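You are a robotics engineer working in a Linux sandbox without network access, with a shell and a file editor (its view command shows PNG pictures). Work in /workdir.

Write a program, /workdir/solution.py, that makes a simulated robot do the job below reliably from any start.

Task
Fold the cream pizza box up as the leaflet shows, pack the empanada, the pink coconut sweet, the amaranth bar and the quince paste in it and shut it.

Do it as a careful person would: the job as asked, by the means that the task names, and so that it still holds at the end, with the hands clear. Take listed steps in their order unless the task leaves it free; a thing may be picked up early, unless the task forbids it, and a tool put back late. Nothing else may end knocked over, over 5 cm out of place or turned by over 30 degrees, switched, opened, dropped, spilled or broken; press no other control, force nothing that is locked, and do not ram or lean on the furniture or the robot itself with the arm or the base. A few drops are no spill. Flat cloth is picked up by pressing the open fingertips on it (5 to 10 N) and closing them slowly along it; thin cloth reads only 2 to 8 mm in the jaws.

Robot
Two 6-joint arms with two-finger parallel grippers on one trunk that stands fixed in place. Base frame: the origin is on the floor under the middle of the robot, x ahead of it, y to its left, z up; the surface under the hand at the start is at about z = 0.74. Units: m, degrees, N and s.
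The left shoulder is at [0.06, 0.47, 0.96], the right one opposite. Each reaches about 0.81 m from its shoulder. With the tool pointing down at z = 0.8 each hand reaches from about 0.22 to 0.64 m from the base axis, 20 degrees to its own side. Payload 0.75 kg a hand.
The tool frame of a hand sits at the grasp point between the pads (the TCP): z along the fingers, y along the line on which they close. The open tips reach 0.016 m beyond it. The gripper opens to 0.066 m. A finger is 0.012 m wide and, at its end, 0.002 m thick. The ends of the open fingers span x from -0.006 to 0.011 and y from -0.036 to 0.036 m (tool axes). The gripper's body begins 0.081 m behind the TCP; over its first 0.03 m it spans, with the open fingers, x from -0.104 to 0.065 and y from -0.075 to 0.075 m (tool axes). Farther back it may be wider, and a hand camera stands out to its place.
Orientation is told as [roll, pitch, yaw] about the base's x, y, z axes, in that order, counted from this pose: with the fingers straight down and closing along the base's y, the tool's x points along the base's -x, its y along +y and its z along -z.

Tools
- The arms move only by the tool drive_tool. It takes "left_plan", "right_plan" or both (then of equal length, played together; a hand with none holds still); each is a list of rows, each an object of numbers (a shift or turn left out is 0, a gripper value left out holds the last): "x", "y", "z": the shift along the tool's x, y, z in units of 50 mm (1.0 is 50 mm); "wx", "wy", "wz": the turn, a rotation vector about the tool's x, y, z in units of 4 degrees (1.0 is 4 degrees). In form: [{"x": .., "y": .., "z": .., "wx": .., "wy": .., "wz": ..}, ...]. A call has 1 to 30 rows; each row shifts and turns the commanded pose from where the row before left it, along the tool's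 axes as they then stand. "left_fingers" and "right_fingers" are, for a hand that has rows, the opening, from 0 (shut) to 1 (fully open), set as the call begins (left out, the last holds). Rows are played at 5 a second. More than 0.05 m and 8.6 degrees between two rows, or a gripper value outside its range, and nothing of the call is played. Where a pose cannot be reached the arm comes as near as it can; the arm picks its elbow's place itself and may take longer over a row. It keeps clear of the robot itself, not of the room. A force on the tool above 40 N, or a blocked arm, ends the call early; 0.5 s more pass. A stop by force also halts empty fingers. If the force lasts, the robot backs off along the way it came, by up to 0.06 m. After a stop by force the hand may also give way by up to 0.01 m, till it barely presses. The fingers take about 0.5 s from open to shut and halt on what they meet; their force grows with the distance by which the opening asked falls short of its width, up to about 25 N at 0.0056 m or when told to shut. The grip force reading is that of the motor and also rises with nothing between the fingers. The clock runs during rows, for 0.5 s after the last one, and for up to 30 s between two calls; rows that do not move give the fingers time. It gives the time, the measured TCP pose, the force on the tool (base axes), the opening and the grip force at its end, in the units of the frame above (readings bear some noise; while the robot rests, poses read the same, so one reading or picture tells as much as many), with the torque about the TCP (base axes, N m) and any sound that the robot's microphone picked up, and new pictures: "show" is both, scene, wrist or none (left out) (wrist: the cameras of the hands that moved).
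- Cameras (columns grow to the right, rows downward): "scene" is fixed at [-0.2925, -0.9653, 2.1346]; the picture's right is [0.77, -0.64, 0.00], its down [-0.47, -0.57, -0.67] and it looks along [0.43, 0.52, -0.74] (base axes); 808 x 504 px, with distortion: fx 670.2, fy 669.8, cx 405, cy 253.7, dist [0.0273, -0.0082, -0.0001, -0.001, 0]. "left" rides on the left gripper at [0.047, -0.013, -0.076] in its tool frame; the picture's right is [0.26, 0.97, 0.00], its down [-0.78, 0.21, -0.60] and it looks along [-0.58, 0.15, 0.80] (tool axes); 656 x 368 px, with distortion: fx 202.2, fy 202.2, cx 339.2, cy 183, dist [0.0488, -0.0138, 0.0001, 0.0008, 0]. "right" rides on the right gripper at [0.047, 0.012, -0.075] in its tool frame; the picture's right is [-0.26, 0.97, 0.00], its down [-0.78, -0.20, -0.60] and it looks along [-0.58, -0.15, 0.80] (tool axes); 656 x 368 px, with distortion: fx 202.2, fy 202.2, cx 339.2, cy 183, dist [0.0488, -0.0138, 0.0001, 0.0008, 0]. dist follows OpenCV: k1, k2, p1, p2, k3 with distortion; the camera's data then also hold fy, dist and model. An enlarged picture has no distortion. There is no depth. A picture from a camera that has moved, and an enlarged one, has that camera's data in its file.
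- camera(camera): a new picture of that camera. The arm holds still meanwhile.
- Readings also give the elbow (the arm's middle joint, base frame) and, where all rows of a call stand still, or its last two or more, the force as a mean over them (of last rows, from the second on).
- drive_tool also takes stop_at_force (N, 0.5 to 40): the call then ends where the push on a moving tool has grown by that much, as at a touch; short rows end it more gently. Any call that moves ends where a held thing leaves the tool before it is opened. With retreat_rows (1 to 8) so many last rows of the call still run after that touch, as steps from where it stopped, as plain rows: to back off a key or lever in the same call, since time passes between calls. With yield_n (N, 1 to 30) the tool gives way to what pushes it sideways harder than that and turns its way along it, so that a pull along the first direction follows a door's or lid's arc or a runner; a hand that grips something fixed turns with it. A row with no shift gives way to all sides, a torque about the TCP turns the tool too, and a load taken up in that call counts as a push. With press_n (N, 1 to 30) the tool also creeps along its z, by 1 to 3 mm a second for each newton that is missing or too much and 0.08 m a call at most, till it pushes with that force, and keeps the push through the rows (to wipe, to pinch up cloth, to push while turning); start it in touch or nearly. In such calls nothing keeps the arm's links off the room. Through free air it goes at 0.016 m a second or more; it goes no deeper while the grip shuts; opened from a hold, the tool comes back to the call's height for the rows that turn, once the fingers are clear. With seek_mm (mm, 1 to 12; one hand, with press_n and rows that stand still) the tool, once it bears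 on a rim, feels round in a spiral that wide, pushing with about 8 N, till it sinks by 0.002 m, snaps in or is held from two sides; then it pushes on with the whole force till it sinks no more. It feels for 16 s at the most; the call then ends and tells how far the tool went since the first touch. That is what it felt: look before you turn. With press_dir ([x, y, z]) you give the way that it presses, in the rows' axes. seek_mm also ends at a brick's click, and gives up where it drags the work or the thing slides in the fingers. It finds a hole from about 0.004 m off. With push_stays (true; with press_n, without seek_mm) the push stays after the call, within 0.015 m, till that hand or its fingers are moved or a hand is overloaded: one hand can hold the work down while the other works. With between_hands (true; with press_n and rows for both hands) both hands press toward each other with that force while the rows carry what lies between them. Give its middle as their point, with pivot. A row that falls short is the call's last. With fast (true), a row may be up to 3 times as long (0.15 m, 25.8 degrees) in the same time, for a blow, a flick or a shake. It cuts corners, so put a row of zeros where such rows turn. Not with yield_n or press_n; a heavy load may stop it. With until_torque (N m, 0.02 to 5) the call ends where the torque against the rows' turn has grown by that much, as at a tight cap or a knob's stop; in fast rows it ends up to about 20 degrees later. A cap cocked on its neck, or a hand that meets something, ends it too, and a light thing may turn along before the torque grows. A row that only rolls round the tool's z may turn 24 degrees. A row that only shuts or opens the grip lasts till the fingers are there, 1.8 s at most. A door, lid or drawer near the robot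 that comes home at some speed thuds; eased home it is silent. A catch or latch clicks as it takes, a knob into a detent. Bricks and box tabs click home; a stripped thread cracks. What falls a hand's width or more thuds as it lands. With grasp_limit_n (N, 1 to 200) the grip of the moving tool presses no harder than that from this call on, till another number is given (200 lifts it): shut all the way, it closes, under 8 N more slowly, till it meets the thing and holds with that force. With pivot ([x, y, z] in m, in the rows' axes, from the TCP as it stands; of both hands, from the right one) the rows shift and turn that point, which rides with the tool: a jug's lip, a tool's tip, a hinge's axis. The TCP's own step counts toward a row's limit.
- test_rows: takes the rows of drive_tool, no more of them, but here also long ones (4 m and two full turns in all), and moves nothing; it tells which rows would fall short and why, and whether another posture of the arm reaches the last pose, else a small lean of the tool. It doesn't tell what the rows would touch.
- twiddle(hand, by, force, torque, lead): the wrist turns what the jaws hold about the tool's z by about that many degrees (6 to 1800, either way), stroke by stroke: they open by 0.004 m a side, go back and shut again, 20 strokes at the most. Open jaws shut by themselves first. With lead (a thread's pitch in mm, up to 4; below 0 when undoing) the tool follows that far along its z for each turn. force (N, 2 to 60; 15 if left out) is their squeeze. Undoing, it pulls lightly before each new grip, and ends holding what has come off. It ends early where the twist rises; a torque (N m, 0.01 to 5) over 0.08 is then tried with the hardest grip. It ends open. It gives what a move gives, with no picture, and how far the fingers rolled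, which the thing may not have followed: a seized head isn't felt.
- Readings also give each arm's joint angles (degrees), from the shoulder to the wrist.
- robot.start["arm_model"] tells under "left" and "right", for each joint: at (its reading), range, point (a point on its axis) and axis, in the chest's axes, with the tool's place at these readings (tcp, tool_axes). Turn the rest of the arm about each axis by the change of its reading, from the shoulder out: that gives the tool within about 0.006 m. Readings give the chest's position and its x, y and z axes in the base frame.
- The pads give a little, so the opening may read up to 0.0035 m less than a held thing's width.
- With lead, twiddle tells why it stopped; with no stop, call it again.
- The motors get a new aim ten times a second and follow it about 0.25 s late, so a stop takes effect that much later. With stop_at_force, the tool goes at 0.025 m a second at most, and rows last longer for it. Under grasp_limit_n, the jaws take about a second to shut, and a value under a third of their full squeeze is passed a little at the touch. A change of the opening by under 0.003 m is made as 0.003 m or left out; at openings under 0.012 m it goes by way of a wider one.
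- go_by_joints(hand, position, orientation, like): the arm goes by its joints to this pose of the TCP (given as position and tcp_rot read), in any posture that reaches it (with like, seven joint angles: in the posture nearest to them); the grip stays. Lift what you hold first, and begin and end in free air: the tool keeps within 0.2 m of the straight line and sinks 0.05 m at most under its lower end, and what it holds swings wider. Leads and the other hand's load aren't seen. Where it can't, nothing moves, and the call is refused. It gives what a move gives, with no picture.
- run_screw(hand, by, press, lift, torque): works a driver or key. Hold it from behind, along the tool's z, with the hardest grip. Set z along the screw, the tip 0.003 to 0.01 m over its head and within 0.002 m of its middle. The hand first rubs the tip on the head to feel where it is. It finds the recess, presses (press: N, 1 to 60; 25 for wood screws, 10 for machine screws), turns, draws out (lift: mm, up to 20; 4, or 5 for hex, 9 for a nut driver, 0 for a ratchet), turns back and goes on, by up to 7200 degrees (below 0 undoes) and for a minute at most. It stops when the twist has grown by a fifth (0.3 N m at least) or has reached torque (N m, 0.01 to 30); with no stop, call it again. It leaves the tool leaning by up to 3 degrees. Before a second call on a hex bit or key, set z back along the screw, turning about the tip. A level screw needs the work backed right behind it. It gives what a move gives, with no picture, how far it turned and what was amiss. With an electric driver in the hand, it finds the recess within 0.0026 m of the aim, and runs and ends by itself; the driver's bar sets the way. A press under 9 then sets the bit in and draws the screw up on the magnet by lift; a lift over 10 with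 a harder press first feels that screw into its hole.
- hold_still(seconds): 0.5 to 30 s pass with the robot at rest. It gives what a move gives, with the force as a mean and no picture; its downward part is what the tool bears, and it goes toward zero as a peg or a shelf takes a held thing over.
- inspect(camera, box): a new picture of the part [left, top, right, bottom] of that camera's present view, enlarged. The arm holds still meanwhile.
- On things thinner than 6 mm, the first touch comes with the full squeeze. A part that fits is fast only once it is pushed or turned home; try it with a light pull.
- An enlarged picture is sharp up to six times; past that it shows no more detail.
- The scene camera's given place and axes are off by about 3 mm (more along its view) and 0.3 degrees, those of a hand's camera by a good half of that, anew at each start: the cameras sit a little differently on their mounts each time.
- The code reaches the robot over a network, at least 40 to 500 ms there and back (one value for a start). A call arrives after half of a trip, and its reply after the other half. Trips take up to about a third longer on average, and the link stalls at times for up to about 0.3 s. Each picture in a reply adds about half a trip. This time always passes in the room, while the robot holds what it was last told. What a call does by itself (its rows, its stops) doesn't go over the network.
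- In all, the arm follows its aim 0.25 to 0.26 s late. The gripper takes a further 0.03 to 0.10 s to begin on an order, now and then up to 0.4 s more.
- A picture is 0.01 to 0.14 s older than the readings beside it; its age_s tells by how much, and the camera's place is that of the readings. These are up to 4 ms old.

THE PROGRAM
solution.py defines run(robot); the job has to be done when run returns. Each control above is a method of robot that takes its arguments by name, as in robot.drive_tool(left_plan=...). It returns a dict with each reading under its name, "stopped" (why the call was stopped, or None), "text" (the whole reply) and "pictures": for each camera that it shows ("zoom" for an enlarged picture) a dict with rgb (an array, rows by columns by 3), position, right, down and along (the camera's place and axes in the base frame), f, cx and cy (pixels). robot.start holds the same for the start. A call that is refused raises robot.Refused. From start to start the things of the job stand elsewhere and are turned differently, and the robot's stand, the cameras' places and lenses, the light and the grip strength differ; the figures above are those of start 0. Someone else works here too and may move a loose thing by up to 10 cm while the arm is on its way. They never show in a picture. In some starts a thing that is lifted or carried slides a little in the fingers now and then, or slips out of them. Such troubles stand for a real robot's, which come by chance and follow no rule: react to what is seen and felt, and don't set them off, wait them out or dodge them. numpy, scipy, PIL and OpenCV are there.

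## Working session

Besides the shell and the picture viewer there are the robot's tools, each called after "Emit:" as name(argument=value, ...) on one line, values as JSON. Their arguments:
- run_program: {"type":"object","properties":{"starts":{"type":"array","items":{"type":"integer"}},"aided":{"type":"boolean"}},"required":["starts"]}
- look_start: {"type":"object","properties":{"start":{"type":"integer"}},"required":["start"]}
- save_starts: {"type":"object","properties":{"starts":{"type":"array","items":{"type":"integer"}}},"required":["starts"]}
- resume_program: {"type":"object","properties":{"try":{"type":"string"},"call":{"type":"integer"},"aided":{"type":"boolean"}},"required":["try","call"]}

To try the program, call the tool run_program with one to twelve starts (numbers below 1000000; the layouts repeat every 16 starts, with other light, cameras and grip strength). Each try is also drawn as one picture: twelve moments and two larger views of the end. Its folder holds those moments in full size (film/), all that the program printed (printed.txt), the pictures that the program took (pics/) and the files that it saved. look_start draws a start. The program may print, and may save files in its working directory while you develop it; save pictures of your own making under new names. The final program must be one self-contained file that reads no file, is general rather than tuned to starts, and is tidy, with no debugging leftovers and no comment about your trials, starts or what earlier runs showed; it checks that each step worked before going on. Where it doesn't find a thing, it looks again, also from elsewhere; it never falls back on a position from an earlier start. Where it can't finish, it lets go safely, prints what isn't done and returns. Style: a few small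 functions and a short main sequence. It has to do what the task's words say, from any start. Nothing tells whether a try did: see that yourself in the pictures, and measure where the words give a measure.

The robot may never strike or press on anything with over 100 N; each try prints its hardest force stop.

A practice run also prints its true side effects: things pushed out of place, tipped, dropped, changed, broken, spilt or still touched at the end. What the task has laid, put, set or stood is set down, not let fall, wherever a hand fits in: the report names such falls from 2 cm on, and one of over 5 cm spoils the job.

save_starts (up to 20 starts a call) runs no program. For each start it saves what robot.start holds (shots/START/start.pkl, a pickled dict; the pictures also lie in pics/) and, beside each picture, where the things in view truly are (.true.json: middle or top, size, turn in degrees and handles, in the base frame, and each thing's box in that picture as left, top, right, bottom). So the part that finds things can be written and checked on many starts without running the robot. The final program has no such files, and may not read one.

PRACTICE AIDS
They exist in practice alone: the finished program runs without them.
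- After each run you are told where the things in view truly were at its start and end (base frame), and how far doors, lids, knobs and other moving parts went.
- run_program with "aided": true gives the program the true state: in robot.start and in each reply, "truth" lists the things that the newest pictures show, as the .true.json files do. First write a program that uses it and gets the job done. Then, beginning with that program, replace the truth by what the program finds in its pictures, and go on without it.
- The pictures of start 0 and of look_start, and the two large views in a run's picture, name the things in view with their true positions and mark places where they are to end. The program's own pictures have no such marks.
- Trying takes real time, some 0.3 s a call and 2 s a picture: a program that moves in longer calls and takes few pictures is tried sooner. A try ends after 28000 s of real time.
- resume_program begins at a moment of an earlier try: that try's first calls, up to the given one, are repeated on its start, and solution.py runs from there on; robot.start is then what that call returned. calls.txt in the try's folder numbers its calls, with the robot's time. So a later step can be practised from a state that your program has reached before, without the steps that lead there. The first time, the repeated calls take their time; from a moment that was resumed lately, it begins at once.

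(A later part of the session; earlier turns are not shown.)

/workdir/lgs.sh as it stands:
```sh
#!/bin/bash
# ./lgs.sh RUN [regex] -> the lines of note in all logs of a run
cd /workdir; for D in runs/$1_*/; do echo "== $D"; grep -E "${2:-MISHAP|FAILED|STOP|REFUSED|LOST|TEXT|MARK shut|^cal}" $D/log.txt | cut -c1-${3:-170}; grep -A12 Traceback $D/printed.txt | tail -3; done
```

Emit:
run_program(starts=[76,77,78,79,80,81,82,83,84,85], aided=true)

```text
start 76: the program ran to its end; ended at 1799 s after 1167 calls; force stops 0; side effects: sweet pie broken; sweet pie was dropped, not set down; picture: runs/077_start76/film.png
truly, at the start (base frame, m): cream pizza box middle [0.461, 0.041, 0.741], turned -8.0 degrees; empanada middle [0.463, -0.394, 0.759], turned -104.0 degrees; cream pizza box inside top [0.461, 0.043, 0.743], turned -8.0 degrees; pink coconut sweet middle [0.377, -0.381, 0.759], turned 166.0 degrees; amaranth bar middle [0.401, -0.281, 0.758], turned -108.0 degrees; quince paste middle [0.484, -0.294, 0.758], turned -100.0 degrees; cream pizza box left front ear middle [0.341, -0.056, 0.741], turned to -0.0 degrees (shut 90.0, open 0.0); cream pizza box left side middle [0.355, 0.055, 0.741], turned to 0.0 degrees (shut 90.0, open 0.0); cream pizza box front wall middle [0.446, -0.069, 0.741], turned to -0.0 degrees (shut 90.0, open 0.0); cream pizza box wall top middle [0.442, -0.097, 0.741], turned to -0.0 degrees (shut 90.0, open 0.0); cream pizza box inner wall middle [0.438, -0.124, 0.741], turned to 0.0 degrees (shut 90.0, open 0.0); sweets board middle [0.431, -0.337, 0.744], turned 166.0 degrees; cream pizza box left back ear middle [0.37, 0.165, 0.741], turned to 0.0 degrees (shut 90.0, open 0.0); cream pizza box back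 wall middle [0.475, 0.151, 0.741], turned to -0.0 degrees (shut 90.0, open 0.0); cream pizza box right front ear middle [0.551, -0.084, 0.741], turned to -0.0 degrees (shut 90.0, open 0.0); cream pizza box right side middle [0.566, 0.027, 0.741], turned to 0.0 degrees (shut 90.0, open 0.0)
truly, at the end (base frame, m): cream pizza box middle [0.409, -0.026, 0.741], turned 46.0 degrees; empanada middle [0.47, -0.039, 0.761], turned 67.0 degrees; cream pizza box inside top [0.408, -0.025, 0.743], turned 46.0 degrees; pink coconut sweet middle [0.377, -0.381, 0.759], turned 166.0 degrees; amaranth bar middle [0.401, -0.281, 0.758], turned -108.0 degrees; quince paste middle [0.484, -0.294, 0.758], turned -100.0 degrees; cream pizza box left back ear middle [0.311, -0.006, 0.766], turned to 88.7 degrees (shut 90.0, open 0.0); cream pizza box left side middle [0.352, -0.084, 0.766], turned to 89.2 degrees (shut 90.0, open 0.0); cream pizza box right back ear middle [0.388, 0.072, 0.766], turned to 89.1 degrees (shut 90.0, open 0.0); cream pizza box back wall middle [0.333, 0.049, 0.756], turned to 36.8 degrees (shut 90.0, open 0.0); cream pizza box right side middle [0.467, 0.033, 0.766], turned to 89.1 degrees (shut 90.0, open 0.0); cream pizza box wall top middle [0.469, -0.084, 0.791], turned to 82.6 degrees (shut 90.0, open 0.0); cream pizza box inner wall middle [0.466, -0.082, 0.767], turned to 96.5 degrees (shut 90.0, open 0.0); cream pizza box front wall middle [0.471, -0.087, 0.766], turned to 89.5 degrees (shut 90.0, open 0.0); cream pizza box lid middle [0.276, 0.105, 0.826], turned to 5.5 degrees (shut 90.0, open 0.0); cream pizza box left lid wing middle [0.23, 0.043, 0.842], turned to 92.8 degrees (shut 90.0, open 0.0)
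truly, parts that move: cream pizza box left front ear turns from 90 (shut) to 0 (open) degrees: -0 at the start, -26.9 to 136.2 on the way, 89.6 at the end; cream pizza box left side turns from 90 (shut) to 0 (open) degrees: 0 at the start, 0 to 140.9 on the way, 89.2 at the end; cream pizza box front wall turns from 90 (shut) to 0 (open) degrees: -0 at the start, -0.1 to 90.6 on the way, 89.5 at the end; cream pizza box wall top turns from 90 (shut) to 0 (open) degrees: -0 at the start, -0 to 89.3 on the way, 82.6 at the end; cream pizza box inner wall turns from 90 (shut) to 0 (open) degrees: 0 at the start, -0.1 to 147.1 on the way, 96.5 at the end; cream pizza box left back ear turns from 90 (shut) to 0 (open) degrees: 0 at the start, -13.2 to 152.4 on the way, 88.7 at the end; cream pizza box back wall turns from 90 (shut) to 0 (open) degrees: -0 at the start, -0.1 to 90.5 on the way, 36.8 at the end; cream pizza box right front ear turns from 90 (shut) to 0 (open) degrees: -0 at the start, -24.8 to 135.8 on the way, 89.6 at the end
pack: the box is not where it was
pack: the box does not slide to its working place

start 77: the program ran to its end; ended at 1671 s after 875 calls; force stops 0; side effects: amaranth bar was let fall 4 cm into its place; picture: runs/077_start77/film.png
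truly, at the start (base frame, m): cream pizza box middle [0.435, 0.091, 0.741], turned 31.0 degrees; empanada middle [0.476, -0.284, 0.759], turned 117.0 degrees; cream pizza box inside top [0.434, 0.093, 0.743], turned 31.0 degrees; pink coconut sweet middle [0.549, -0.238, 0.759], turned 27.0 degrees; amaranth bar middle [0.597, -0.33, 0.758], turned 113.0 degrees; quince paste middle [0.525, -0.374, 0.758], turned 121.0 degrees; cream pizza box left side middle [0.344, 0.037, 0.741], turned to 0.0 degrees (shut 90.0, open 0.0); cream pizza box left front ear middle [0.402, -0.06, 0.741], turned to -0.0 degrees (shut 90.0, open 0.0); cream pizza box left back ear middle [0.287, 0.132, 0.741], turned to 0.0 degrees (shut 90.0, open 0.0); cream pizza box front wall middle [0.492, -0.004, 0.741], turned to -0.0 degrees (shut 90.0, open 0.0); cream pizza box wall top middle [0.506, -0.028, 0.741], turned to -0.0 degrees (shut 90.0, open 0.0); cream pizza box back wall middle [0.378, 0.187, 0.741], turned to -0.0 degrees (shut 90.0, open 0.0); sweets board middle [0.537, -0.306, 0.744], turned 27.0 degrees; cream pizza box inner wall middle [0.52, -0.052, 0.741], turned to 0.0 degrees (shut 90.0, open 0.0); cream pizza box right side middle [0.526, 0.146, 0.741], turned to -0.0 degrees (shut 90.0, open 0.0); cream pizza box right front ear middle [0.584, 0.049, 0.741], turned to -0.0 degrees (shut 90.0, open 0.0)
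truly, at the end (base frame, m): cream pizza box middle [0.385, -0.06, 0.741], turned -3.0 degrees; empanada middle [0.36, -0.025, 0.753], turned 88.0 degrees; cream pizza box inside top [0.386, -0.058, 0.743], turned -3.0 degrees; pink coconut sweet middle [0.55, -0.238, 0.759], turned 27.0 degrees; amaranth bar middle [0.422, -0.113, 0.775], turned 88.0 degrees; quince paste middle [0.526, -0.374, 0.758], turned 121.0 degrees; cream pizza box wall top middle [0.381, -0.143, 0.791], turned to 85.1 degrees (shut 90.0, open 0.0); cream pizza box inner wall middle [0.381, -0.139, 0.767], turned to 94.0 degrees (shut 90.0, open 0.0); cream pizza box front wall middle [0.381, -0.146, 0.766], turned to 89.4 degrees (shut 90.0, open 0.0); cream pizza box left side middle [0.304, -0.055, 0.766], turned to 89.1 degrees (shut 90.0, open 0.0); cream pizza box left back ear middle [0.335, 0.027, 0.766], turned to 88.8 degrees (shut 90.0, open 0.0); cream pizza box lid flap middle [0.397, 0.165, 0.915], turned to 62.3 degrees (shut 90.0, open 0.0); cream pizza box back wall middle [0.391, 0.045, 0.758], turned to 41.4 degrees (shut 90.0, open 0.0); cream pizza box left lid wing middle [0.318, 0.11, 0.85], turned to 92.5 degrees (shut 90.0, open 0.0); cream pizza box lid middle [0.394, 0.118, 0.835], turned to 7.0 degrees (shut 90.0, open 0.0); sweets board middle [0.538, -0.306, 0.744], turned 27.0 degrees
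truly, parts that move: cream pizza box left side turns from 90 (shut) to 0 (open) degrees: 0 at the start, 0 to 139.2 on the way, 89.1 at the end; cream pizza box left front ear turns from 90 (shut) to 0 (open) degrees: -0 at the start, -25.6 to 136.8 on the way, 89.6 at the end; cream pizza box left back ear turns from 90 (shut) to 0 (open) degrees: 0 at the start, -9.6 to 150.9 on the way, 88.8 at the end; cream pizza box front wall turns from 90 (shut) to 0 (open) degrees: -0 at the start, -0.1 to 90.6 on the way, 89.4 at the end; cream pizza box wall top turns from 90 (shut) to 0 (open) degrees: -0 at the start, -0 to 86.9 on the way, 85.1 at the end; cream pizza box back wall turns from 90 (shut) to 0 (open) degrees: -0 at the start, -0.1 to 90.5 on the way, 41.4 at the end; cream pizza box inner wall turns from 90 (shut) to 0 (open) degrees: 0 at the start, 0 to 150.3 on the way, 94 at the end; cream pizza box right side turns from 90 (shut) to 0 (open) degrees: -0 at the start, -0 to 142.7 on the way, 89.1 at the end
pack: the right hand was stopped
pack: the right hand was stopped

start 78: the program ran to its end; ended at 1159 s after 756 calls; force stops 0; side effects: sweet box is still touched; picture: runs/077_start78/film.png
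truly, at the start (base frame, m): cream pizza box middle [0.423, 0.105, 0.741], turned -15.0 degrees; empanada middle [0.554, -0.321, 0.759], turned -60.0 degrees; cream pizza box inside top [0.423, 0.107, 0.743], turned -15.0 degrees; pink coconut sweet middle [0.482, -0.37, 0.759], turned -150.0 degrees; amaranth bar middle [0.432, -0.28, 0.758], turned -64.0 degrees; quince paste middle [0.501, -0.233, 0.758], turned -56.0 degrees; cream pizza box front wall middle [0.394, -0.002, 0.741], turned to -0.0 degrees (shut 90.0, open 0.0); cream pizza box left front ear middle [0.291, 0.025, 0.741], turned to -0.0 degrees (shut 90.0, open 0.0); cream pizza box wall top middle [0.386, -0.029, 0.741], turned to -0.0 degrees (shut 90.0, open 0.0); cream pizza box inner wall middle [0.379, -0.056, 0.741], turned to 0.0 degrees (shut 90.0, open 0.0); cream pizza box left side middle [0.321, 0.133, 0.741], turned to 0.0 degrees (shut 90.0, open 0.0); cream pizza box right front ear middle [0.496, -0.031, 0.741], turned to -0.0 degrees (shut 90.0, open 0.0); cream pizza box right side middle [0.525, 0.077, 0.741], turned to 0.0 degrees (shut 90.0, open 0.0); cream pizza box back wall middle [0.452, 0.212, 0.741], turned to -0.0 degrees (shut 90.0, open 0.0); cream pizza box left back ear middle [0.35, 0.24, 0.741], turned to 0.0 degrees (shut 90.0, open 0.0); sweets board middle [0.492, -0.301, 0.744], turned -150.0 degrees
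truly, at the end (base frame, m): cream pizza box middle [0.407, 0.078, 0.741], turned 32.0 degrees; empanada middle [0.554, -0.321, 0.759], turned -60.0 degrees; cream pizza box inside top [0.406, 0.079, 0.743], turned 32.0 degrees; pink coconut sweet middle [0.482, -0.37, 0.759], turned -150.0 degrees; amaranth bar middle [0.432, -0.28, 0.758], turned -64.0 degrees; quince paste middle [0.501, -0.233, 0.758], turned -56.0 degrees; cream pizza box left front ear middle [0.395, -0.063, 0.766], turned to -3.7 degrees (shut 90.0, open 0.0); cream pizza box back wall middle [0.348, 0.172, 0.741], turned to 0.0 degrees (shut 90.0, open 0.0); cream pizza box left back ear middle [0.307, 0.126, 0.768], turned to 64.8 degrees (shut 90.0, open 0.0); cream pizza box left side middle [0.337, 0.033, 0.766], turned to 84.5 degrees (shut 90.0, open 0.0); cream pizza box right back ear middle [0.41, 0.192, 0.771], turned to 65.3 degrees (shut 90.0, open 0.0); cream pizza box right side middle [0.481, 0.125, 0.765], turned to 75.9 degrees (shut 90.0, open 0.0); cream pizza box front wall middle [0.467, -0.016, 0.742], turned to 0.0 degrees (shut 90.0, open 0.0); cream pizza box wall top middle [0.482, -0.039, 0.743], turned to 17.4 degrees (shut 90.0, open 0.0); cream pizza box inner wall middle [0.495, -0.06, 0.754], turned to 7.7 degrees (shut 90.0, open 0.0); cream pizza box right front ear middle [0.544, 0.032, 0.764], turned to -6.4 degrees (shut 90.0, open 0.0)
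truly, parts that move: cream pizza box front wall turns from 90 (shut) to 0 (open) degrees: -0 at the start, -0.1 to 0.5 on the way, 0 at the end; cream pizza box left front ear turns from 90 (shut) to 0 (open) degrees: -0 at the start, -26.6 to 0.1 on the way, -3.7 at the end; cream pizza box wall top turns from 90 (shut) to 0 (open) degrees: -0 at the start, -0 to 39.7 on the way, 17.4 at the end; cream pizza box inner wall turns from 90 (shut) to 0 (open) degrees: 0 at the start, -0.1 to 21 on the way, 7.7 at the end; cream pizza box left side turns from 90 (shut) to 0 (open) degrees: 0 at the start, 0 to 141.4 on the way, 84.5 at the end; cream pizza box right front ear turns from 90 (shut) to 0 (open) degrees: -0 at the start, -17.7 to -0 on the way, -6.4 at the end; cream pizza box right side turns from 90 (shut) to 0 (open) degrees: 0 at the start, 0 to 138 on the way, 75.9 at the end; cream pizza box back wall turns from 90 (shut) to 0 (open) degrees: -0 at the start, -0 to -0 on the way, 0 at the end
fold_front_ears: the right hand cannot reach there
fold_front_ears: the right hand cannot reach there

start 79: the program ran to its end; ended at 2190 s after 1063 calls; force stops 2, the hardest at 40 N; side effects: pink coconut sweet was let fall 3 cm into its place; picture: runs/077_start79/film.png
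truly, at the start (base frame, m): cream pizza box middle [0.432, 0.029, 0.741], turned 24.0 degrees; empanada middle [0.419, -0.283, 0.759], turned 46.0 degrees; cream pizza box inside top [0.431, 0.03, 0.743], turned 24.0 degrees; pink coconut sweet middle [0.486, -0.339, 0.759], turned -44.0 degrees; amaranth bar middle [0.414, -0.413, 0.758], turned 42.0 degrees; quince paste middle [0.349, -0.359, 0.758], turned 50.0 degrees; cream pizza box left side middle [0.335, -0.015, 0.741], turned to 0.0 degrees (shut 90.0, open 0.0); sweets board middle [0.418, -0.349, 0.744], turned -44.0 degrees; cream pizza box left back ear middle [0.29, 0.086, 0.741], turned to 0.0 degrees (shut 90.0, open 0.0); cream pizza box left front ear middle [0.382, -0.117, 0.741], turned to -0.0 degrees (shut 90.0, open 0.0); cream pizza box back wall middle [0.386, 0.13, 0.741], turned to -0.0 degrees (shut 90.0, open 0.0); cream pizza box left lid wing middle [0.253, 0.19, 0.741], turned to 0.0 degrees (shut 90.0, open 0.0); cream pizza box front wall middle [0.478, -0.073, 0.741], turned to -0.0 degrees (shut 90.0, open 0.0); cream pizza box wall top middle [0.489, -0.098, 0.741], turned to -0.0 degrees (shut 90.0, open 0.0); cream pizza box lid middle [0.342, 0.227, 0.741], turned to -0.0 degrees (shut 90.0, open 0.0); cream pizza box inner wall middle [0.501, -0.123, 0.741], turned to 0.0 degrees (shut 90.0, open 0.0)
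truly, at the end (base frame, m): cream pizza box middle [0.397, -0.047, 0.741], turned 2.0 degrees; cream pizza box inside top [0.397, -0.045, 0.743], turned 2.0 degrees; cream pizza box wall top middle [0.401, -0.13, 0.791], turned to 83.7 degrees (shut 90.0, open 0.0); cream pizza box left front ear middle [0.348, -0.132, 0.766], turned to 89.6 degrees (shut 90.0, open 0.0); cream pizza box front wall middle [0.401, -0.133, 0.766], turned to 89.4 degrees (shut 90.0, open 0.0); cream pizza box lid flap middle [0.4, -0.122, 0.771], turned to 87.5 degrees (shut 90.0, open 0.0); cream pizza box inner wall middle [0.401, -0.126, 0.767], turned to 95.4 degrees (shut 90.0, open 0.0); sweets board middle [0.42, -0.348, 0.744], turned -44.0 degrees; cream pizza box left lid wing middle [0.321, -0.046, 0.772], turned to 92.3 degrees (shut 90.0, open 0.0); cream pizza box lid middle [0.397, -0.04, 0.791], turned to 92.1 degrees (shut 90.0, open 0.0); cream pizza box left side middle [0.315, -0.05, 0.766], turned to 89.2 degrees (shut 90.0, open 0.0); cream pizza box right lid wing middle [0.472, -0.04, 0.772], turned to 96.8 degrees (shut 90.0, open 0.0); cream pizza box right side middle [0.479, -0.043, 0.766], turned to 89.2 degrees (shut 90.0, open 0.0); cream pizza box left back ear middle [0.339, 0.034, 0.766], turned to 89.7 degrees (shut 90.0, open 0.0); cream pizza box back wall middle [0.394, 0.041, 0.766], turned to 87.7 degrees (shut 90.0, open 0.0)
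truly, parts that move: cream pizza box left side turns from 90 (shut) to 0 (open) degrees: 0 at the start, 0 to 139.9 on the way, 89.2 at the end; cream pizza box left back ear turns from 90 (shut) to 0 (open) degrees: 0 at the start, -11.1 to 153.5 on the way, 89.7 at the end; cream pizza box left front ear turns from 90 (shut) to 0 (open) degrees: -0 at the start, -25.1 to 136.2 on the way, 89.6 at the end; cream pizza box back wall turns from 90 (shut) to 0 (open) degrees: -0 at the start, -0.1 to 90.5 on the way, 87.7 at the end; cream pizza box left lid wing turns from 90 (shut) to 0 (open) degrees: 0 at the start, 0 to 155.5 on the way, 92.3 at the end; cream pizza box front wall turns from 90 (shut) to 0 (open) degrees: -0 at the start, -0.1 to 91 on the way, 89.4 at the end; cream pizza box wall top turns from 90 (shut) to 0 (open) degrees: -0 at the start, -0 to 85.5 on the way, 83.7 at the end; cream pizza box lid turns from 90 (shut) to 0 (open) degrees: -0 at the start, -0.7 to 92.1 on the way, 92.1 at the end
fold_front: the right hand was stopped
fold_front: the right hand was stopped

start 80: the program ran to its end; ended at 1611 s after 921 calls; force stops 0; side effects: sweet coconut was dropped, not set down; pink coconut sweet was let fall 6 cm into its place; quince paste was let fall 4 cm into its place; picture: runs/077_start80/film.png
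truly, at the start (base frame, m): cream pizza box middle [0.457, 0.025, 0.741], turned -22.0 degrees; empanada middle [0.49, -0.38, 0.759], turned -95.0 degrees; cream pizza box inside top [0.458, 0.026, 0.743], turned -22.0 degrees; pink coconut sweet middle [0.404, -0.38, 0.759], turned 175.0 degrees; amaranth bar middle [0.413, -0.277, 0.758], turned -99.0 degrees; quince paste middle [0.497, -0.278, 0.758], turned -91.0 degrees; cream pizza box left front ear middle [0.317, -0.039, 0.741], turned to -0.0 degrees (shut 90.0, open 0.0); cream pizza box left side middle [0.359, 0.065, 0.741], turned to 0.0 degrees (shut 90.0, open 0.0); cream pizza box front wall middle [0.415, -0.078, 0.741], turned to -0.0 degrees (shut 90.0, open 0.0); cream pizza box wall top middle [0.404, -0.104, 0.741], turned to -0.0 degrees (shut 90.0, open 0.0); cream pizza box inner wall middle [0.394, -0.129, 0.741], turned to 0.0 degrees (shut 90.0, open 0.0); cream pizza box left back ear middle [0.402, 0.167, 0.741], turned to 0.0 degrees (shut 90.0, open 0.0); sweets board middle [0.45, -0.329, 0.744], turned 175.0 degrees; cream pizza box back wall middle [0.5, 0.128, 0.741], turned to -0.0 degrees (shut 90.0, open 0.0); cream pizza box right front ear middle [0.513, -0.12, 0.741], turned to -0.0 degrees (shut 90.0, open 0.0); cream pizza box right side middle [0.556, -0.016, 0.741], turned to 0.0 degrees (shut 90.0, open 0.0)
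truly, at the end (base frame, m): cream pizza box middle [0.404, -0.048, 0.741], turned 3.0 degrees; cream pizza box inside top [0.404, -0.046, 0.743], turned 3.0 degrees; cream pizza box wall top middle [0.409, -0.131, 0.791], turned to 86.6 degrees (shut 90.0, open 0.0); cream pizza box left front ear middle [0.357, -0.134, 0.766], turned to 89.6 degrees (shut 90.0, open 0.0); cream pizza box front wall middle [0.409, -0.135, 0.766], turned to 89.4 degrees (shut 90.0, open 0.0); cream pizza box lid flap middle [0.409, -0.123, 0.772], turned to 87.4 degrees (shut 90.0, open 0.0); cream pizza box inner wall middle [0.409, -0.128, 0.767], turned to 92.5 degrees (shut 90.0, open 0.0); sweets board middle [0.452, -0.328, 0.744], turned 175.0 degrees; cream pizza box left lid wing middle [0.328, -0.048, 0.772], turned to 91.3 degrees (shut 90.0, open 0.0); cream pizza box lid middle [0.404, -0.041, 0.791], turned to 92.1 degrees (shut 90.0, open 0.0); cream pizza box left side middle [0.323, -0.052, 0.766], turned to 89.5 degrees (shut 90.0, open 0.0); cream pizza box right lid wing middle [0.479, -0.04, 0.772], turned to 97.4 degrees (shut 90.0, open 0.0); cream pizza box right side middle [0.486, -0.044, 0.766], turned to 89.2 degrees (shut 90.0, open 0.0); cream pizza box left back ear middle [0.346, 0.032, 0.766], turned to 89.4 degrees (shut 90.0, open 0.0); cream pizza box back wall middle [0.4, 0.04, 0.766], turned to 87.4 degrees (shut 90.0, open 0.0); cream pizza box right back ear middle [0.454, 0.038, 0.766], turned to 89.4 degrees (shut 90.0, open 0.0)
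truly, parts that move: cream pizza box left front ear turns from 90 (shut) to 0 (open) degrees: -0 at the start, -23.8 to 137.2 on the way, 89.6 at the end; cream pizza box left side turns from 90 (shut) to 0 (open) degrees: 0 at the start, 0 to 138.4 on the way, 89.5 at the end; cream pizza box front wall turns from 90 (shut) to 0 (open) degrees: -0 at the start, -0.1 to 91.4 on the way, 89.4 at the end; cream pizza box wall top turns from 90 (shut) to 0 (open) degrees: -0 at the start, -0 to 88.3 on the way, 86.6 at the end; cream pizza box inner wall turns from 90 (shut) to 0 (open) degrees: 0 at the start, 0 to 146.3 on the way, 92.5 at the end; cream pizza box left back ear turns from 90 (shut) to 0 (open) degrees: 0 at the start, -8.1 to 152.5 on the way, 89.4 at the end; cream pizza box back wall turns from 90 (shut) to 0 (open) degrees: -0 at the start, -0.1 to 90.5 on the way, 87.4 at the end; cream pizza box right front ear turns from 90 (shut) to 0 (open) degrees: -0 at the start, -21.6 to 135.3 on the way, 89.6 at the end

start 81: the program ran to its end; ended at 1748 s after 935 calls; force stops 0; side effects: pink coconut sweet was let fall 4 cm into its place; picture: runs/077_start81/film.png
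truly, at the start (base frame, m): cream pizza box middle [0.428, 0.063, 0.741], turned 1.0 degrees; empanada middle [0.444, -0.359, 0.759], turned -163.0 degrees; cream pizza box inside top [0.428, 0.065, 0.743], turned 1.0 degrees; pink coconut sweet middle [0.413, -0.279, 0.759], turned 107.0 degrees; amaranth bar middle [0.512, -0.249, 0.758], turned -167.0 degrees; quince paste middle [0.542, -0.328, 0.758], turned -159.0 degrees; cream pizza box left front ear middle [0.323, -0.05, 0.741], turned to -0.0 degrees (shut 90.0, open 0.0); cream pizza box left side middle [0.322, 0.062, 0.741], turned to 0.0 degrees (shut 90.0, open 0.0); cream pizza box front wall middle [0.429, -0.048, 0.741], turned to -0.0 degrees (shut 90.0, open 0.0); cream pizza box wall top middle [0.429, -0.076, 0.741], turned to -0.0 degrees (shut 90.0, open 0.0); cream pizza box left back ear middle [0.321, 0.173, 0.741], turned to 0.0 degrees (shut 90.0, open 0.0); cream pizza box inner wall middle [0.43, -0.103, 0.741], turned to 0.0 degrees (shut 90.0, open 0.0); cream pizza box back wall middle [0.427, 0.175, 0.741], turned to -0.0 degrees (shut 90.0, open 0.0); sweets board middle [0.478, -0.303, 0.744], turned 107.0 degrees; cream pizza box right front ear middle [0.535, -0.048, 0.741], turned to -0.0 degrees (shut 90.0, open 0.0); cream pizza box right side middle [0.534, 0.065, 0.741], turned to 0.0 degrees (shut 90.0, open 0.0)
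truly, at the end (base frame, m): cream pizza box middle [0.409, -0.091, 0.741], turned 2.0 degrees; cream pizza box inside top [0.409, -0.089, 0.743], turned 2.0 degrees; cream pizza box wall top middle [0.412, -0.175, 0.791], turned to 88.6 degrees (shut 90.0, open 0.0); cream pizza box left front ear middle [0.359, -0.176, 0.766], turned to 89.6 degrees (shut 90.0, open 0.0); cream pizza box front wall middle [0.412, -0.178, 0.766], turned to 89.4 degrees (shut 90.0, open 0.0); cream pizza box lid flap middle [0.412, -0.166, 0.77], turned to 86.9 degrees (shut 90.0, open 0.0); cream pizza box inner wall middle [0.412, -0.171, 0.767], turned to 90.6 degrees (shut 90.0, open 0.0); cream pizza box left lid wing middle [0.332, -0.09, 0.771], turned to 91.7 degrees (shut 90.0, open 0.0); cream pizza box left side middle [0.327, -0.094, 0.766], turned to 89.3 degrees (shut 90.0, open 0.0); cream pizza box right front ear middle [0.465, -0.172, 0.766], turned to 89.6 degrees (shut 90.0, open 0.0); cream pizza box lid middle [0.409, -0.084, 0.79], turned to 92.8 degrees (shut 90.0, open 0.0); sweets board middle [0.478, -0.303, 0.744], turned 107.0 degrees; cream pizza box right lid wing middle [0.484, -0.084, 0.771], turned to 94.1 degrees (shut 90.0, open 0.0); cream pizza box right side middle [0.491, -0.088, 0.766], turned to 89.3 degrees (shut 90.0, open 0.0); cream pizza box left back ear middle [0.351, -0.01, 0.766], turned to 89.4 degrees (shut 90.0, open 0.0); cream pizza box back wall middle [0.406, -0.003, 0.766], turned to 87.5 degrees (shut 90.0, open 0.0)
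truly, parts that move: cream pizza box left front ear turns from 90 (shut) to 0 (open) degrees: -0 at the start, -27.9 to 138.7 on the way, 89.6 at the end; cream pizza box left side turns from 90 (shut) to 0 (open) degrees: 0 at the start, 0 to 141.4 on the way, 89.3 at the end; cream pizza box front wall turns from 90 (shut) to 0 (open) degrees: -0 at the start, -0.1 to 90.6 on the way, 89.4 at the end; cream pizza box wall top turns from 90 (shut) to 0 (open) degrees: -0 at the start, -0 to 89.7 on the way, 88.6 at the end; cream pizza box left back ear turns from 90 (shut) to 0 (open) degrees: 0 at the start, -14.2 to 152.7 on the way, 89.4 at the end; cream pizza box inner wall turns from 90 (shut) to 0 (open) degrees: 0 at the start, 0 to 146.7 on the way, 90.6 at the end; cream pizza box back wall turns from 90 (shut) to 0 (open) degrees: -0 at the start, -0.1 to 90.5 on the way, 87.5 at the end; cream pizza box right front ear turns from 90 (shut) to 0 (open) degrees: -0 at the start, -27.5 to 141 on the way, 89.6 at the end

start 82: the program ran to its end; ended at 1623 s after 964 calls; force stops 0; side effects: none; picture: runs/077_start82/film.png
truly, at the start (base frame, m): cream pizza box middle [0.419, 0.199, 0.741], turned -2.0 degrees; empanada middle [0.506, -0.229, 0.759], turned 39.0 degrees; cream pizza box inside top [0.419, 0.2, 0.743], turned -2.0 degrees; pink coconut sweet middle [0.566, -0.292, 0.759], turned -51.0 degrees; amaranth bar middle [0.486, -0.357, 0.758], turned 35.0 degrees; quince paste middle [0.428, -0.296, 0.758], turned 43.0 degrees; cream pizza box inner wall middle [0.413, 0.032, 0.741], turned to 0.0 degrees (shut 90.0, open 0.0); cream pizza box wall top middle [0.414, 0.06, 0.741], turned to -0.0 degrees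 (shut 90.0, open 0.0); cream pizza box left front ear middle [0.309, 0.09, 0.741], turned to -0.0 degrees (shut 90.0, open 0.0); cream pizza box front wall middle [0.415, 0.088, 0.741], turned to -0.0 degrees (shut 90.0, open 0.0); cream pizza box right front ear middle [0.521, 0.083, 0.741], turned to -0.0 degrees (shut 90.0, open 0.0); cream pizza box left side middle [0.313, 0.203, 0.741], turned to 0.0 degrees (shut 90.0, open 0.0); sweets board middle [0.497, -0.294, 0.744], turned -51.0 degrees; cream pizza box right side middle [0.525, 0.195, 0.741], turned to 0.0 degrees (shut 90.0, open 0.0); cream pizza box left back ear middle [0.317, 0.313, 0.741], turned to 0.0 degrees (shut 90.0, open 0.0); cream pizza box back wall middle [0.423, 0.31, 0.741], turned to -0.0 degrees (shut 90.0, open 0.0)
truly, at the end (base frame, m): cream pizza box middle [0.406, -0.047, 0.741], turned -2.0 degrees; cream pizza box inside top [0.406, -0.045, 0.743], turned -2.0 degrees; cream pizza box wall top middle [0.402, -0.131, 0.791], turned to 87.3 degrees (shut 90.0, open 0.0); cream pizza box left front ear middle [0.35, -0.128, 0.766], turned to 89.6 degrees (shut 90.0, open 0.0); cream pizza box front wall middle [0.402, -0.134, 0.766], turned to 89.4 degrees (shut 90.0, open 0.0); cream pizza box inner wall middle [0.402, -0.127, 0.767], turned to 91.8 degrees (shut 90.0, open 0.0); cream pizza box lid flap middle [0.403, -0.122, 0.769], turned to 86.5 degrees (shut 90.0, open 0.0); cream pizza box lid middle [0.406, -0.04, 0.79], turned to 93.2 degrees (shut 90.0, open 0.0); sweets board middle [0.497, -0.294, 0.744], turned -51.0 degrees; cream pizza box left lid wing middle [0.329, -0.04, 0.77], turned to 92.1 degrees (shut 90.0, open 0.0); cream pizza box left side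 middle [0.324, -0.044, 0.766], turned to 89.4 degrees (shut 90.0, open 0.0); cream pizza box right lid wing middle [0.482, -0.046, 0.77], turned to 92.7 degrees (shut 90.0, open 0.0); cream pizza box right side middle [0.487, -0.05, 0.766], turned to 89.3 degrees (shut 90.0, open 0.0); cream pizza box left back ear middle [0.354, 0.038, 0.766], turned to 89.4 degrees (shut 90.0, open 0.0); cream pizza box back wall middle [0.409, 0.041, 0.766], turned to 87.5 degrees (shut 90.0, open 0.0); cream pizza box right back ear middle [0.463, 0.034, 0.766], turned to 89.5 degrees (shut 90.0, open 0.0)
truly, parts that move: cream pizza box inner wall turns from 90 (shut) to 0 (open) degrees: 0 at the start, 0 to 147.5 on the way, 91.8 at the end; cream pizza box wall top turns from 90 (shut) to 0 (open) degrees: -0 at the start, -0 to 89.2 on the way, 87.3 at the end; cream pizza box left front ear turns from 90 (shut) to 0 (open) degrees: -0 at the start, -20.6 to 135 on the way, 89.6 at the end; cream pizza box front wall turns from 90 (shut) to 0 (open) degrees: -0 at the start, -0.1 to 91.4 on the way, 89.4 at the end; cream pizza box right front ear turns from 90 (shut) to 0 (open) degrees: -0 at the start, -29.6 to 135.4 on the way, 89.6 at the end; cream pizza box left side turns from 90 (shut) to 0 (open) degrees: 0 at the start, 0 to 140.7 on the way, 89.4 at the end; cream pizza box right side turns from 90 (shut) to 0 (open) degrees: 0 at the start, 0 to 139.3 on the way, 89.3 at the end; cream pizza box left back ear turns from 90 (shut) to 0 (open) degrees: 0 at the start, -12.9 to 152.6 on the way, 89.4 at the end
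fold_front_ears: the right hand cannot reach there

start 83: the program ran to its end; ended at 1790 s after 964 calls; force stops 0; side effects: sweet coconut was dropped, not set down; empanada was let fall 4 cm into its place; pink coconut sweet was let fall 5 cm into its place; picture: runs/077_start83/film.png
truly, at the start (base frame, m): cream pizza box middle [0.431, 0.072, 0.741], turned 29.0 degrees; empanada middle [0.427, -0.345, 0.759], turned -157.0 degrees; cream pizza box inside top [0.43, 0.074, 0.743], turned 29.0 degrees; pink coconut sweet middle [0.387, -0.268, 0.759], turned 113.0 degrees; amaranth bar middle [0.482, -0.228, 0.758], turned -161.0 degrees; quince paste middle [0.521, -0.303, 0.758], turned -153.0 degrees; sweets board middle [0.454, -0.285, 0.744], turned 113.0 degrees; cream pizza box left side middle [0.338, 0.021, 0.741], turned to 0.0 degrees (shut 90.0, open 0.0); cream pizza box left front ear middle [0.393, -0.078, 0.741], turned to -0.0 degrees (shut 90.0, open 0.0); cream pizza box left back ear middle [0.285, 0.118, 0.741], turned to 0.0 degrees (shut 90.0, open 0.0); cream pizza box inner wall middle [0.512, -0.074, 0.741], turned to 0.0 degrees (shut 90.0, open 0.0); cream pizza box wall top middle [0.498, -0.05, 0.741], turned to -0.0 degrees (shut 90.0, open 0.0); cream pizza box back wall middle [0.377, 0.17, 0.741], turned to -0.0 degrees (shut 90.0, open 0.0); cream pizza box front wall middle [0.485, -0.025, 0.741], turned to -0.0 degrees (shut 90.0, open 0.0); cream pizza box left lid wing middle [0.24, 0.219, 0.741], turned to 0.0 degrees (shut 90.0, open 0.0); cream pizza box lid middle [0.326, 0.262, 0.741], turned to 0.0 degrees (shut 90.0, open 0.0)
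truly, at the end (base frame, m): cream pizza box middle [0.387, -0.053, 0.741], turned 1.0 degrees; cream pizza box inside top [0.387, -0.052, 0.743], turned 1.0 degrees; cream pizza box wall top middle [0.388, -0.137, 0.791], turned to 85.7 degrees (shut 90.0, open 0.0); cream pizza box left front ear middle [0.336, -0.138, 0.766], turned to 89.6 degrees (shut 90.0, open 0.0); cream pizza box front wall middle [0.388, -0.14, 0.766], turned to 89.4 degrees (shut 90.0, open 0.0); cream pizza box lid flap middle [0.388, -0.129, 0.771], turned to 87.2 degrees (shut 90.0, open 0.0); cream pizza box inner wall middle [0.388, -0.133, 0.767], turned to 93.4 degrees (shut 90.0, open 0.0); sweets board middle [0.455, -0.285, 0.744], turned 112.0 degrees; cream pizza box lid middle [0.387, -0.046, 0.791], turned to 92.4 degrees (shut 90.0, open 0.0); cream pizza box left lid wing middle [0.311, -0.051, 0.772], turned to 93.3 degrees (shut 90.0, open 0.0); cream pizza box left side middle [0.305, -0.055, 0.766], turned to 89.3 degrees (shut 90.0, open 0.0); cream pizza box right lid wing middle [0.462, -0.048, 0.772], turned to 93.9 degrees (shut 90.0, open 0.0); cream pizza box right side middle [0.469, -0.052, 0.766], turned to 89.2 degrees (shut 90.0, open 0.0); cream pizza box left back ear middle [0.331, 0.029, 0.766], turned to 89.4 degrees (shut 90.0, open 0.0); cream pizza box back wall middle [0.385, 0.034, 0.766], turned to 87.4 degrees (shut 90.0, open 0.0); pizza box leaflet middle [0.711, 0.233, 0.873], turned -87.0 degrees
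truly, parts that move: cream pizza box left side turns from 90 (shut) to 0 (open) degrees: 0 at the start, 0 to 139.9 on the way, 89.3 at the end; cream pizza box left front ear turns from 90 (shut) to 0 (open) degrees: -0 at the start, -26 to 137.1 on the way, 89.6 at the end; cream pizza box left back ear turns from 90 (shut) to 0 (open) degrees: 0 at the start, -11.1 to 151.9 on the way, 89.4 at the end; cream pizza box inner wall turns from 90 (shut) to 0 (open) degrees: 0 at the start, 0 to 149.6 on the way, 93.4 at the end; cream pizza box wall top turns from 90 (shut) to 0 (open) degrees: -0 at the start, -0 to 87.5 on the way, 85.7 at the end; cream pizza box back wall turns from 90 (shut) to 0 (open) degrees: -0 at the start, -0.1 to 90.5 on the way, 87.4 at the end; cream pizza box front wall turns from 90 (shut) to 0 (open) degrees: -0 at the start, -0.1 to 90.6 on the way, 89.4 at the end; cream pizza box left lid wing turns from 90 (shut) to 0 (open) degrees: 0 at the start, 0 to 157.7 on the way, 93.3 at the end

start 84: the program ran to its end; ended at 1494 s after 894 calls; force stops 0; side effects: pink coconut sweet was let fall 4 cm into its place; quince paste was let fall 4 cm into its place; picture: runs/077_start84/film.png
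truly, at the start (base frame, m): cream pizza box middle [0.463, 0.035, 0.741], turned 4.0 degrees; empanada middle [0.485, -0.31, 0.759], turned -37.0 degrees; cream pizza box inside top [0.463, 0.037, 0.743], turned 4.0 degrees; pink coconut sweet middle [0.439, -0.384, 0.759], turned -127.0 degrees; amaranth bar middle [0.357, -0.323, 0.758], turned -41.0 degrees; quince paste middle [0.401, -0.251, 0.758], turned -33.0 degrees; cream pizza box left side middle [0.357, 0.027, 0.741], turned to 0.0 degrees (shut 90.0, open 0.0); cream pizza box left front ear middle [0.365, -0.085, 0.741], turned to -0.0 degrees (shut 90.0, open 0.0); cream pizza box left back ear middle [0.349, 0.138, 0.741], turned to 0.0 degrees (shut 90.0, open 0.0); cream pizza box front wall middle [0.471, -0.076, 0.741], turned to -0.0 degrees (shut 90.0, open 0.0); sweets board middle [0.42, -0.317, 0.744], turned -127.0 degrees; cream pizza box wall top middle [0.473, -0.104, 0.741], turned to -0.0 degrees (shut 90.0, open 0.0); cream pizza box back wall middle [0.455, 0.146, 0.741], turned to -0.0 degrees (shut 90.0, open 0.0); cream pizza box inner wall middle [0.475, -0.131, 0.741], turned to 0.0 degrees (shut 90.0, open 0.0); cream pizza box left lid wing middle [0.351, 0.248, 0.741], turned to 0.0 degrees (shut 90.0, open 0.0); cream pizza box right side middle [0.569, 0.043, 0.741], turned to 0.0 degrees (shut 90.0, open 0.0)
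truly, at the end (base frame, m): cream pizza box middle [0.392, -0.049, 0.741], turned 0.0 degrees; cream pizza box inside top [0.392, -0.047, 0.743], turned 0.0 degrees; cream pizza box wall top middle [0.392, -0.132, 0.791], turned to 84.2 degrees (shut 90.0, open 0.0); cream pizza box front wall middle [0.392, -0.135, 0.766], turned to 89.4 degrees (shut 90.0, open 0.0); cream pizza box inner wall middle [0.392, -0.128, 0.767], turned to 94.9 degrees (shut 90.0, open 0.0); cream pizza box lid flap middle [0.392, -0.124, 0.77], turned to 86.8 degrees (shut 90.0, open 0.0); sweets board middle [0.421, -0.317, 0.744], turned -127.0 degrees; cream pizza box lid middle [0.392, -0.042, 0.79], turned to 92.9 degrees (shut 90.0, open 0.0); cream pizza box left lid wing middle [0.316, -0.045, 0.771], turned to 91.9 degrees (shut 90.0, open 0.0); cream pizza box left side middle [0.31, -0.049, 0.766], turned to 89.3 degrees (shut 90.0, open 0.0); cream pizza box right lid wing middle [0.468, -0.045, 0.771], turned to 94.0 degrees (shut 90.0, open 0.0); cream pizza box right side middle [0.474, -0.049, 0.766], turned to 90.3 degrees (shut 90.0, open 0.0); cream pizza box left back ear middle [0.338, 0.035, 0.766], turned to 89.4 degrees (shut 90.0, open 0.0); cream pizza box back wall middle [0.392, 0.039, 0.766], turned to 87.5 degrees (shut 90.0, open 0.0)
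truly, parts that move: cream pizza box left side turns from 90 (shut) to 0 (open) degrees: 0 at the start, 0 to 140.2 on the way, 89.3 at the end; cream pizza box left front ear turns from 90 (shut) to 0 (open) degrees: -0 at the start, -25 to 136.8 on the way, 89.6 at the end; cream pizza box left back ear turns from 90 (shut) to 0 (open) degrees: 0 at the start, -11.9 to 151.7 on the way, 89.4 at the end; cream pizza box front wall turns from 90 (shut) to 0 (open) degrees: -0 at the start, -0.1 to 91.4 on the way, 89.4 at the end; cream pizza box wall top turns from 90 (shut) to 0 (open) degrees: -0 at the start, -1 to 86 on the way, 84.2 at the end; cream pizza box back wall turns from 90 (shut) to 0 (open) degrees: -0 at the start, -0.1 to 90.5 on the way, 87.5 at the end; cream pizza box inner wall turns from 90 (shut) to 0 (open) degrees: 0 at the start, -0.1 to 148.1 on the way, 94.9 at the end; cream pizza box left lid wing turns from 90 (shut) to 0 (open) degrees: 0 at the start, 0 to 156 on the way, 91.9 at the end

start 85: the program ran to its end; ended at 1841 s after 955 calls; force stops 0; side effects: quince paste was let fall 3 cm into its place; picture: runs/077_start85/film.png
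truly, at the start (base frame, m): cream pizza box middle [0.449, 0.079, 0.741], turned 15.0 degrees; empanada middle [0.457, -0.247, 0.759], turned 40.0 degrees; cream pizza box inside top [0.449, 0.081, 0.743], turned 15.0 degrees; pink coconut sweet middle [0.517, -0.309, 0.759], turned -50.0 degrees; amaranth bar middle [0.438, -0.375, 0.758], turned 36.0 degrees; quince paste middle [0.379, -0.314, 0.758], turned 44.0 degrees; sweets board middle [0.448, -0.312, 0.744], turned -50.0 degrees; cream pizza box left side middle [0.347, 0.051, 0.741], turned to 0.0 degrees (shut 90.0, open 0.0); cream pizza box left front ear middle [0.377, -0.057, 0.741], turned to -0.0 degrees (shut 90.0, open 0.0); cream pizza box left back ear middle [0.318, 0.158, 0.741], turned to 0.0 degrees (shut 90.0, open 0.0); cream pizza box front wall middle [0.479, -0.028, 0.741], turned to -0.0 degrees (shut 90.0, open 0.0); cream pizza box wall top middle [0.486, -0.055, 0.741], turned to -0.0 degrees (shut 90.0, open 0.0); cream pizza box inner wall middle [0.493, -0.082, 0.741], turned to 0.0 degrees (shut 90.0, open 0.0); cream pizza box back wall middle [0.42, 0.186, 0.741], turned to -0.0 degrees (shut 90.0, open 0.0); cream pizza box left lid wing middle [0.298, 0.266, 0.741], turned to 0.0 degrees (shut 90.0, open 0.0); cream pizza box right side middle [0.552, 0.107, 0.741], turned to 0.0 degrees (shut 90.0, open 0.0)
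truly, at the end (base frame, m): cream pizza box middle [0.392, -0.057, 0.741], turned 4.0 degrees; cream pizza box inside top [0.392, -0.055, 0.743], turned 4.0 degrees; cream pizza box wall top middle [0.397, -0.14, 0.791], turned to 83.6 degrees (shut 90.0, open 0.0); cream pizza box front wall middle [0.398, -0.143, 0.766], turned to 89.4 degrees (shut 90.0, open 0.0); cream pizza box lid flap middle [0.397, -0.132, 0.771], turned to 87.3 degrees (shut 90.0, open 0.0); cream pizza box inner wall middle [0.397, -0.136, 0.767], turned to 95.6 degrees (shut 90.0, open 0.0); sweets board middle [0.448, -0.312, 0.744], turned -51.0 degrees; cream pizza box lid middle [0.391, -0.05, 0.791], turned to 92.3 degrees (shut 90.0, open 0.0); cream pizza box left lid wing middle [0.316, -0.058, 0.772], turned to 92.1 degrees (shut 90.0, open 0.0); cream pizza box left side middle [0.311, -0.062, 0.766], turned to 90.3 degrees (shut 90.0, open 0.0); cream pizza box right lid wing middle [0.466, -0.048, 0.772], turned to 97.7 degrees (shut 90.0, open 0.0); cream pizza box right side middle [0.474, -0.051, 0.766], turned to 89.2 degrees (shut 90.0, open 0.0); cream pizza box left back ear middle [0.333, 0.023, 0.766], turned to 89.4 degrees (shut 90.0, open 0.0); cream pizza box back wall middle [0.386, 0.031, 0.766], turned to 87.4 degrees (shut 90.0, open 0.0)
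truly, parts that move: cream pizza box left side turns from 90 (shut) to 0 (open) degrees: 0 at the start, 0 to 140.5 on the way, 90.3 at the end; cream pizza box left front ear turns from 90 (shut) to 0 (open) degrees: -0 at the start, -21 to 133.1 on the way, 89.6 at the end; cream pizza box left back ear turns from 90 (shut) to 0 (open) degrees: 0 at the start, -12.4 to 152.7 on the way, 89.4 at the end; cream pizza box front wall turns from 90 (shut) to 0 (open) degrees: -0 at the start, -0.1 to 90.6 on the way, 89.4 at the end; cream pizza box wall top turns from 90 (shut) to 0 (open) degrees: -0 at the start, -0 to 85.3 on the way, 83.6 at the end; cream pizza box inner wall turns from 90 (shut) to 0 (open) degrees: 0 at the start, 0 to 144.8 on the way, 95.6 at the end; cream pizza box back wall turns from 90 (shut) to 0 (open) degrees: -0 at the start, -0.1 to 90.5 on the way, 87.4 at the end; cream pizza box left lid wing turns from 90 (shut) to 0 (open) degrees: 0 at the start, 0 to 155.4 on the way, 92.1 at the end
```

```bash
cd /workdir; ./lgs.sh 077 'MISHAP|FAILED|STOP|REFUSED|BLOCKED|INJECT|FOODS' 170
```

```text
== runs/077_start76/
INJECT 2 empa [-33. -87.  72.] FELL [ 19. -67.  -1.] 3.0 90 width 0
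MISHAP the box is not where it was put:1328<put:1745<carry:1367<pack_one:1386<pack:1504 FW89 WT84 IW95 BW62 LID8 LF60 SL89 FL90 BL89 WL93 SR89 FR90 BR90 WR94
MISHAP the box does not slide to its working place bring:866<pack:1501 FW90 WT83 IW96 BW36 LID5 LF60 SL89 FL90 BL89 WL93 SR89 FR90 BR89 WR94
MISHAP the box does not slide to its working place bring:866<pack:1501 FW90 WT83 IW96 BW37 LID6 LF60 SL89 FL90 BL89 WL93 SR89 FR90 BR89 WR94
FAILED pack
== runs/077_start77/
INJECT 3 empa [-30. -17.  53.] FELL [-31. -13.   3.] 89.0 0 width 0
INJECT 2 amar [ 34. -67.  72.] FELL [ 40. -54.   3.] 86.0 50 width 0
MISHAP the right hand was stopped play:259<move:250<take:1287<pack_one:1384<pack:1504 FW89 WT85 IW94 BW42 LID7 LF62 SL89 FL90 BL89 WL92 SR89 FR90 BR91 WR96
  BLOCKED
MISHAP the right hand was stopped play:259<move:250<take:1287<pack_one:1384<pack:1504 FW89 WT85 IW94 BW41 LID7 LF62 SL89 FL90 BL89 WL92 SR89 FR90 BR91 WR96
MISHAP the right hand was stopped play:259<move:250<take:1287<pack_one:1384<pack:1504 FW89 WT85 IW94 BW41 LID7 LF62 SL89 FL90 BL89 WL92 SR89 FR90 BR91 WR96
FAILED pack
== runs/077_start78/
MISHAP the right hand cannot reach there joints:163<move:239<turn_ear:964<bend:1402<fold_front_ears:1444 WT18 IW8 SL84 FL-4 BL65 SR76 FR-6 BR66
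MISHAP the right hand cannot reach there joints:163<move:239<turn_ear:964<bend:1402<fold_front_ears:1444 WT18 IW8 SL84 FL-4 BL65 SR76 FR-6 BR66
MISHAP the right hand cannot reach there joints:163<travel:275<approach:732<turn_ear:957<bend:1402<fold_front_ears:1444 WT17 IW8 SL84 FL-4 BL65 SR76 FR-6 BR65
FAILED fold_front_ears
== runs/077_start79/
  STOP roll_front stopped in row 2 (left hand): the force on the tool passed its limit a
MISHAP the right hand was stopped play:259<move:250<roll_front:1039<fold_front:1456 FW91 IW81 SL78 FL91 BL64 SR80 FR91 BR66
  STOP roll_front stopped in row 2 (left hand): the force on the tool passed its limit a
MISHAP the right hand was stopped play:259<move:250<roll_front:1039<fold_front:1456 FW91 IW84 SL78 FL92 BL64 SR79 FR81 BR66
INJECT 1 empa [ -29. -150.   44.] FELL [ -28. -143.    0.] 89.0 0 width 0
INJECT 2 amar [ 33. -99.  72.] FELL [  38. -163.    0.] -85.0 171 width 0
INJECT 3 pink [-26. -37.  51.] FELL [-27. -36.   3.] 49.0 0 width 0
INJECT 2 quin [  32. -133.   71.] FELL [  33. -130.    0.] 93.0 0 width 0
FOODS empa [-32  38   3] y93 t0; amar [31 37  3] y-86 t180; pink [-27 -36   3] y49 t0; quin [ 32 -36   3] y91 t0;
== runs/077_start80/
INJECT 1 empa [ -10. -192.   44.] FELL [ -11. -176.   -3.] -79.0 34 width 31
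  STOP set_down stopped in row 5 (right hand): the held thing left the tool; the comma
INJECT 2 amar [ 33. -96.  75.] FELL [ 32. -97.  68.] -87.0 0 width 0
INJECT 2 pink [-28. -76.  73.] FELL [-30. -26.   3.] 96.0 180 width 0
INJECT 3 quin [ 29. -34.  53.] FELL [ 29. -34.   3.] -85.0 0 width 1
FOODS empa [-34  46   3] y89 t0; amar [29 40  3] y94 t180; pink [-30 -26   3] y96 t180; quin [ 29 -34   3] y-85 t0;
== runs/077_start81/
INJECT 2 empa [-31. -61.  74.] FELL [-19. -51.  -7.] -61.0 53 width 0
  BLOCKED
INJECT 2 amar [ 32. -58.  73.] FELL [ 32. -51.   3.] -87.0 47 width 0
INJECT 3 pink [-28. -37.  50.] FELL [-29. -28.   3.] -163.0 0 width 0
INJECT 1 quin [  58. -179.   42.] FELL [  58. -174.    9.] -108.0 0 width 0
FOODS empa [-30  30  -1] y-88 t90; amar [33 35  3] y-140 t0; pink [-29 -28   3] y-163 t0; quin [ 30 -32   3] y-88 t0;
== runs/077_start82/
MISHAP the right hand cannot reach there joints:163<move:239<crimp:898<bend:1402<fold_front_ears:1442 WT9 IW33 SL77 FL-8 BL66 SR75 FR-14 BR65
  STOP roll_front stopped in row 3 (right hand): the held thing left the tool; the comma
INJECT 3 empa [-32. -14.  52.] FELL [-33.  -6.   3.] 89.0 0 width 0
INJECT 1 amar [  43. -180.   45.] FELL [  53. -168.    0.] 76.0 13 width 0
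INJECT 2 pink [ -27. -101.   69.] FELL [ -18. -146.    0.] -46.0 180 width 0
INJECT 2 quin [  31. -121.   70.] FELL [  48. -161.    0.] -74.0 168 width 1
FOODS empa [-29  35   3] y85 t0; amar [31 48  3] y91 t0; pink [-21 -34   3] y-45 t180; quin [ 36 -27   3] y-90 t180;
== runs/077_start83/
  STOP roll_front stopped in row 2 (right hand): the held thing left the tool; the comma
INJECT 3 empa [-30.  -1.  53.] FELL [-30.   1.   3.] -88.0 0 width 0
INJECT 2 amar [ 32. -28.  74.] FELL [ 35. -22.   3.] -89.0 0 width 0
INJECT 2 pink [-28. -67.  73.] FELL [-16. -22.   3.] 140.0 180 width 0
INJECT 1 quin [  67. -189.   45.] FELL [  69. -183.    9.] -115.0 0 width 0
FOODS empa [-31  33   3] y-89 t0; amar [31 38  3] y-86 t0; pink [-18 -22   2] y139 t179; quin [ 29 -33   3] y-89 t0;
== runs/077_start84/
  STOP roll_front stopped in row 2 (right hand): the held thing left the tool; the comma
INJECT 1 empa [  -5. -169.   45.] FELL [ -17. -152.   -1.] 57.0 26 width 0
INJECT 2 amar [ 33. -98.  73.] FELL [  39. -157.    0.] -93.0 170 width 0
INJECT 2 pink [-26. -71.  72.] FELL [-28. -26.   3.] 34.0 180 width 0
INJECT 3 quin [ 33. -32.  54.] FELL [ 32. -31.   3.] 90.0 0 width 0
FOODS empa [-32  41   3] y88 t0; amar [32 44  3] y-89 t180; pink [-28 -26   3] y34 t180; quin [ 32 -31   3] y90 t0;
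== runs/077_start85/
  STOP roll_front stopped in row 2 (right hand): the held thing left the tool; the comma
INJECT 2 empa [-33. -67.  73.] FELL [-52. -45.  -7.] 58.0 90 width 0
  BLOCKED
  BLOCKED
INJECT 2 amar [ 31. -32.  74.] FELL [ 33. -31.   3.] 94.0 0 width 0
INJECT 1 pink [ -10. -160.   42.] FELL [ -13. -155.    0.] 31.0 0 width 0
INJECT 3 quin [ 32. -32.  54.] FELL [ 30. -29.   3.] 93.0 0 width 0
FOODS empa [-31  24  -1] y95 t90; amar [32 37  3] y94 t0; pink [-29 -37   3] y120 t0; quin [ 30 -29   3] y93 t0;
```

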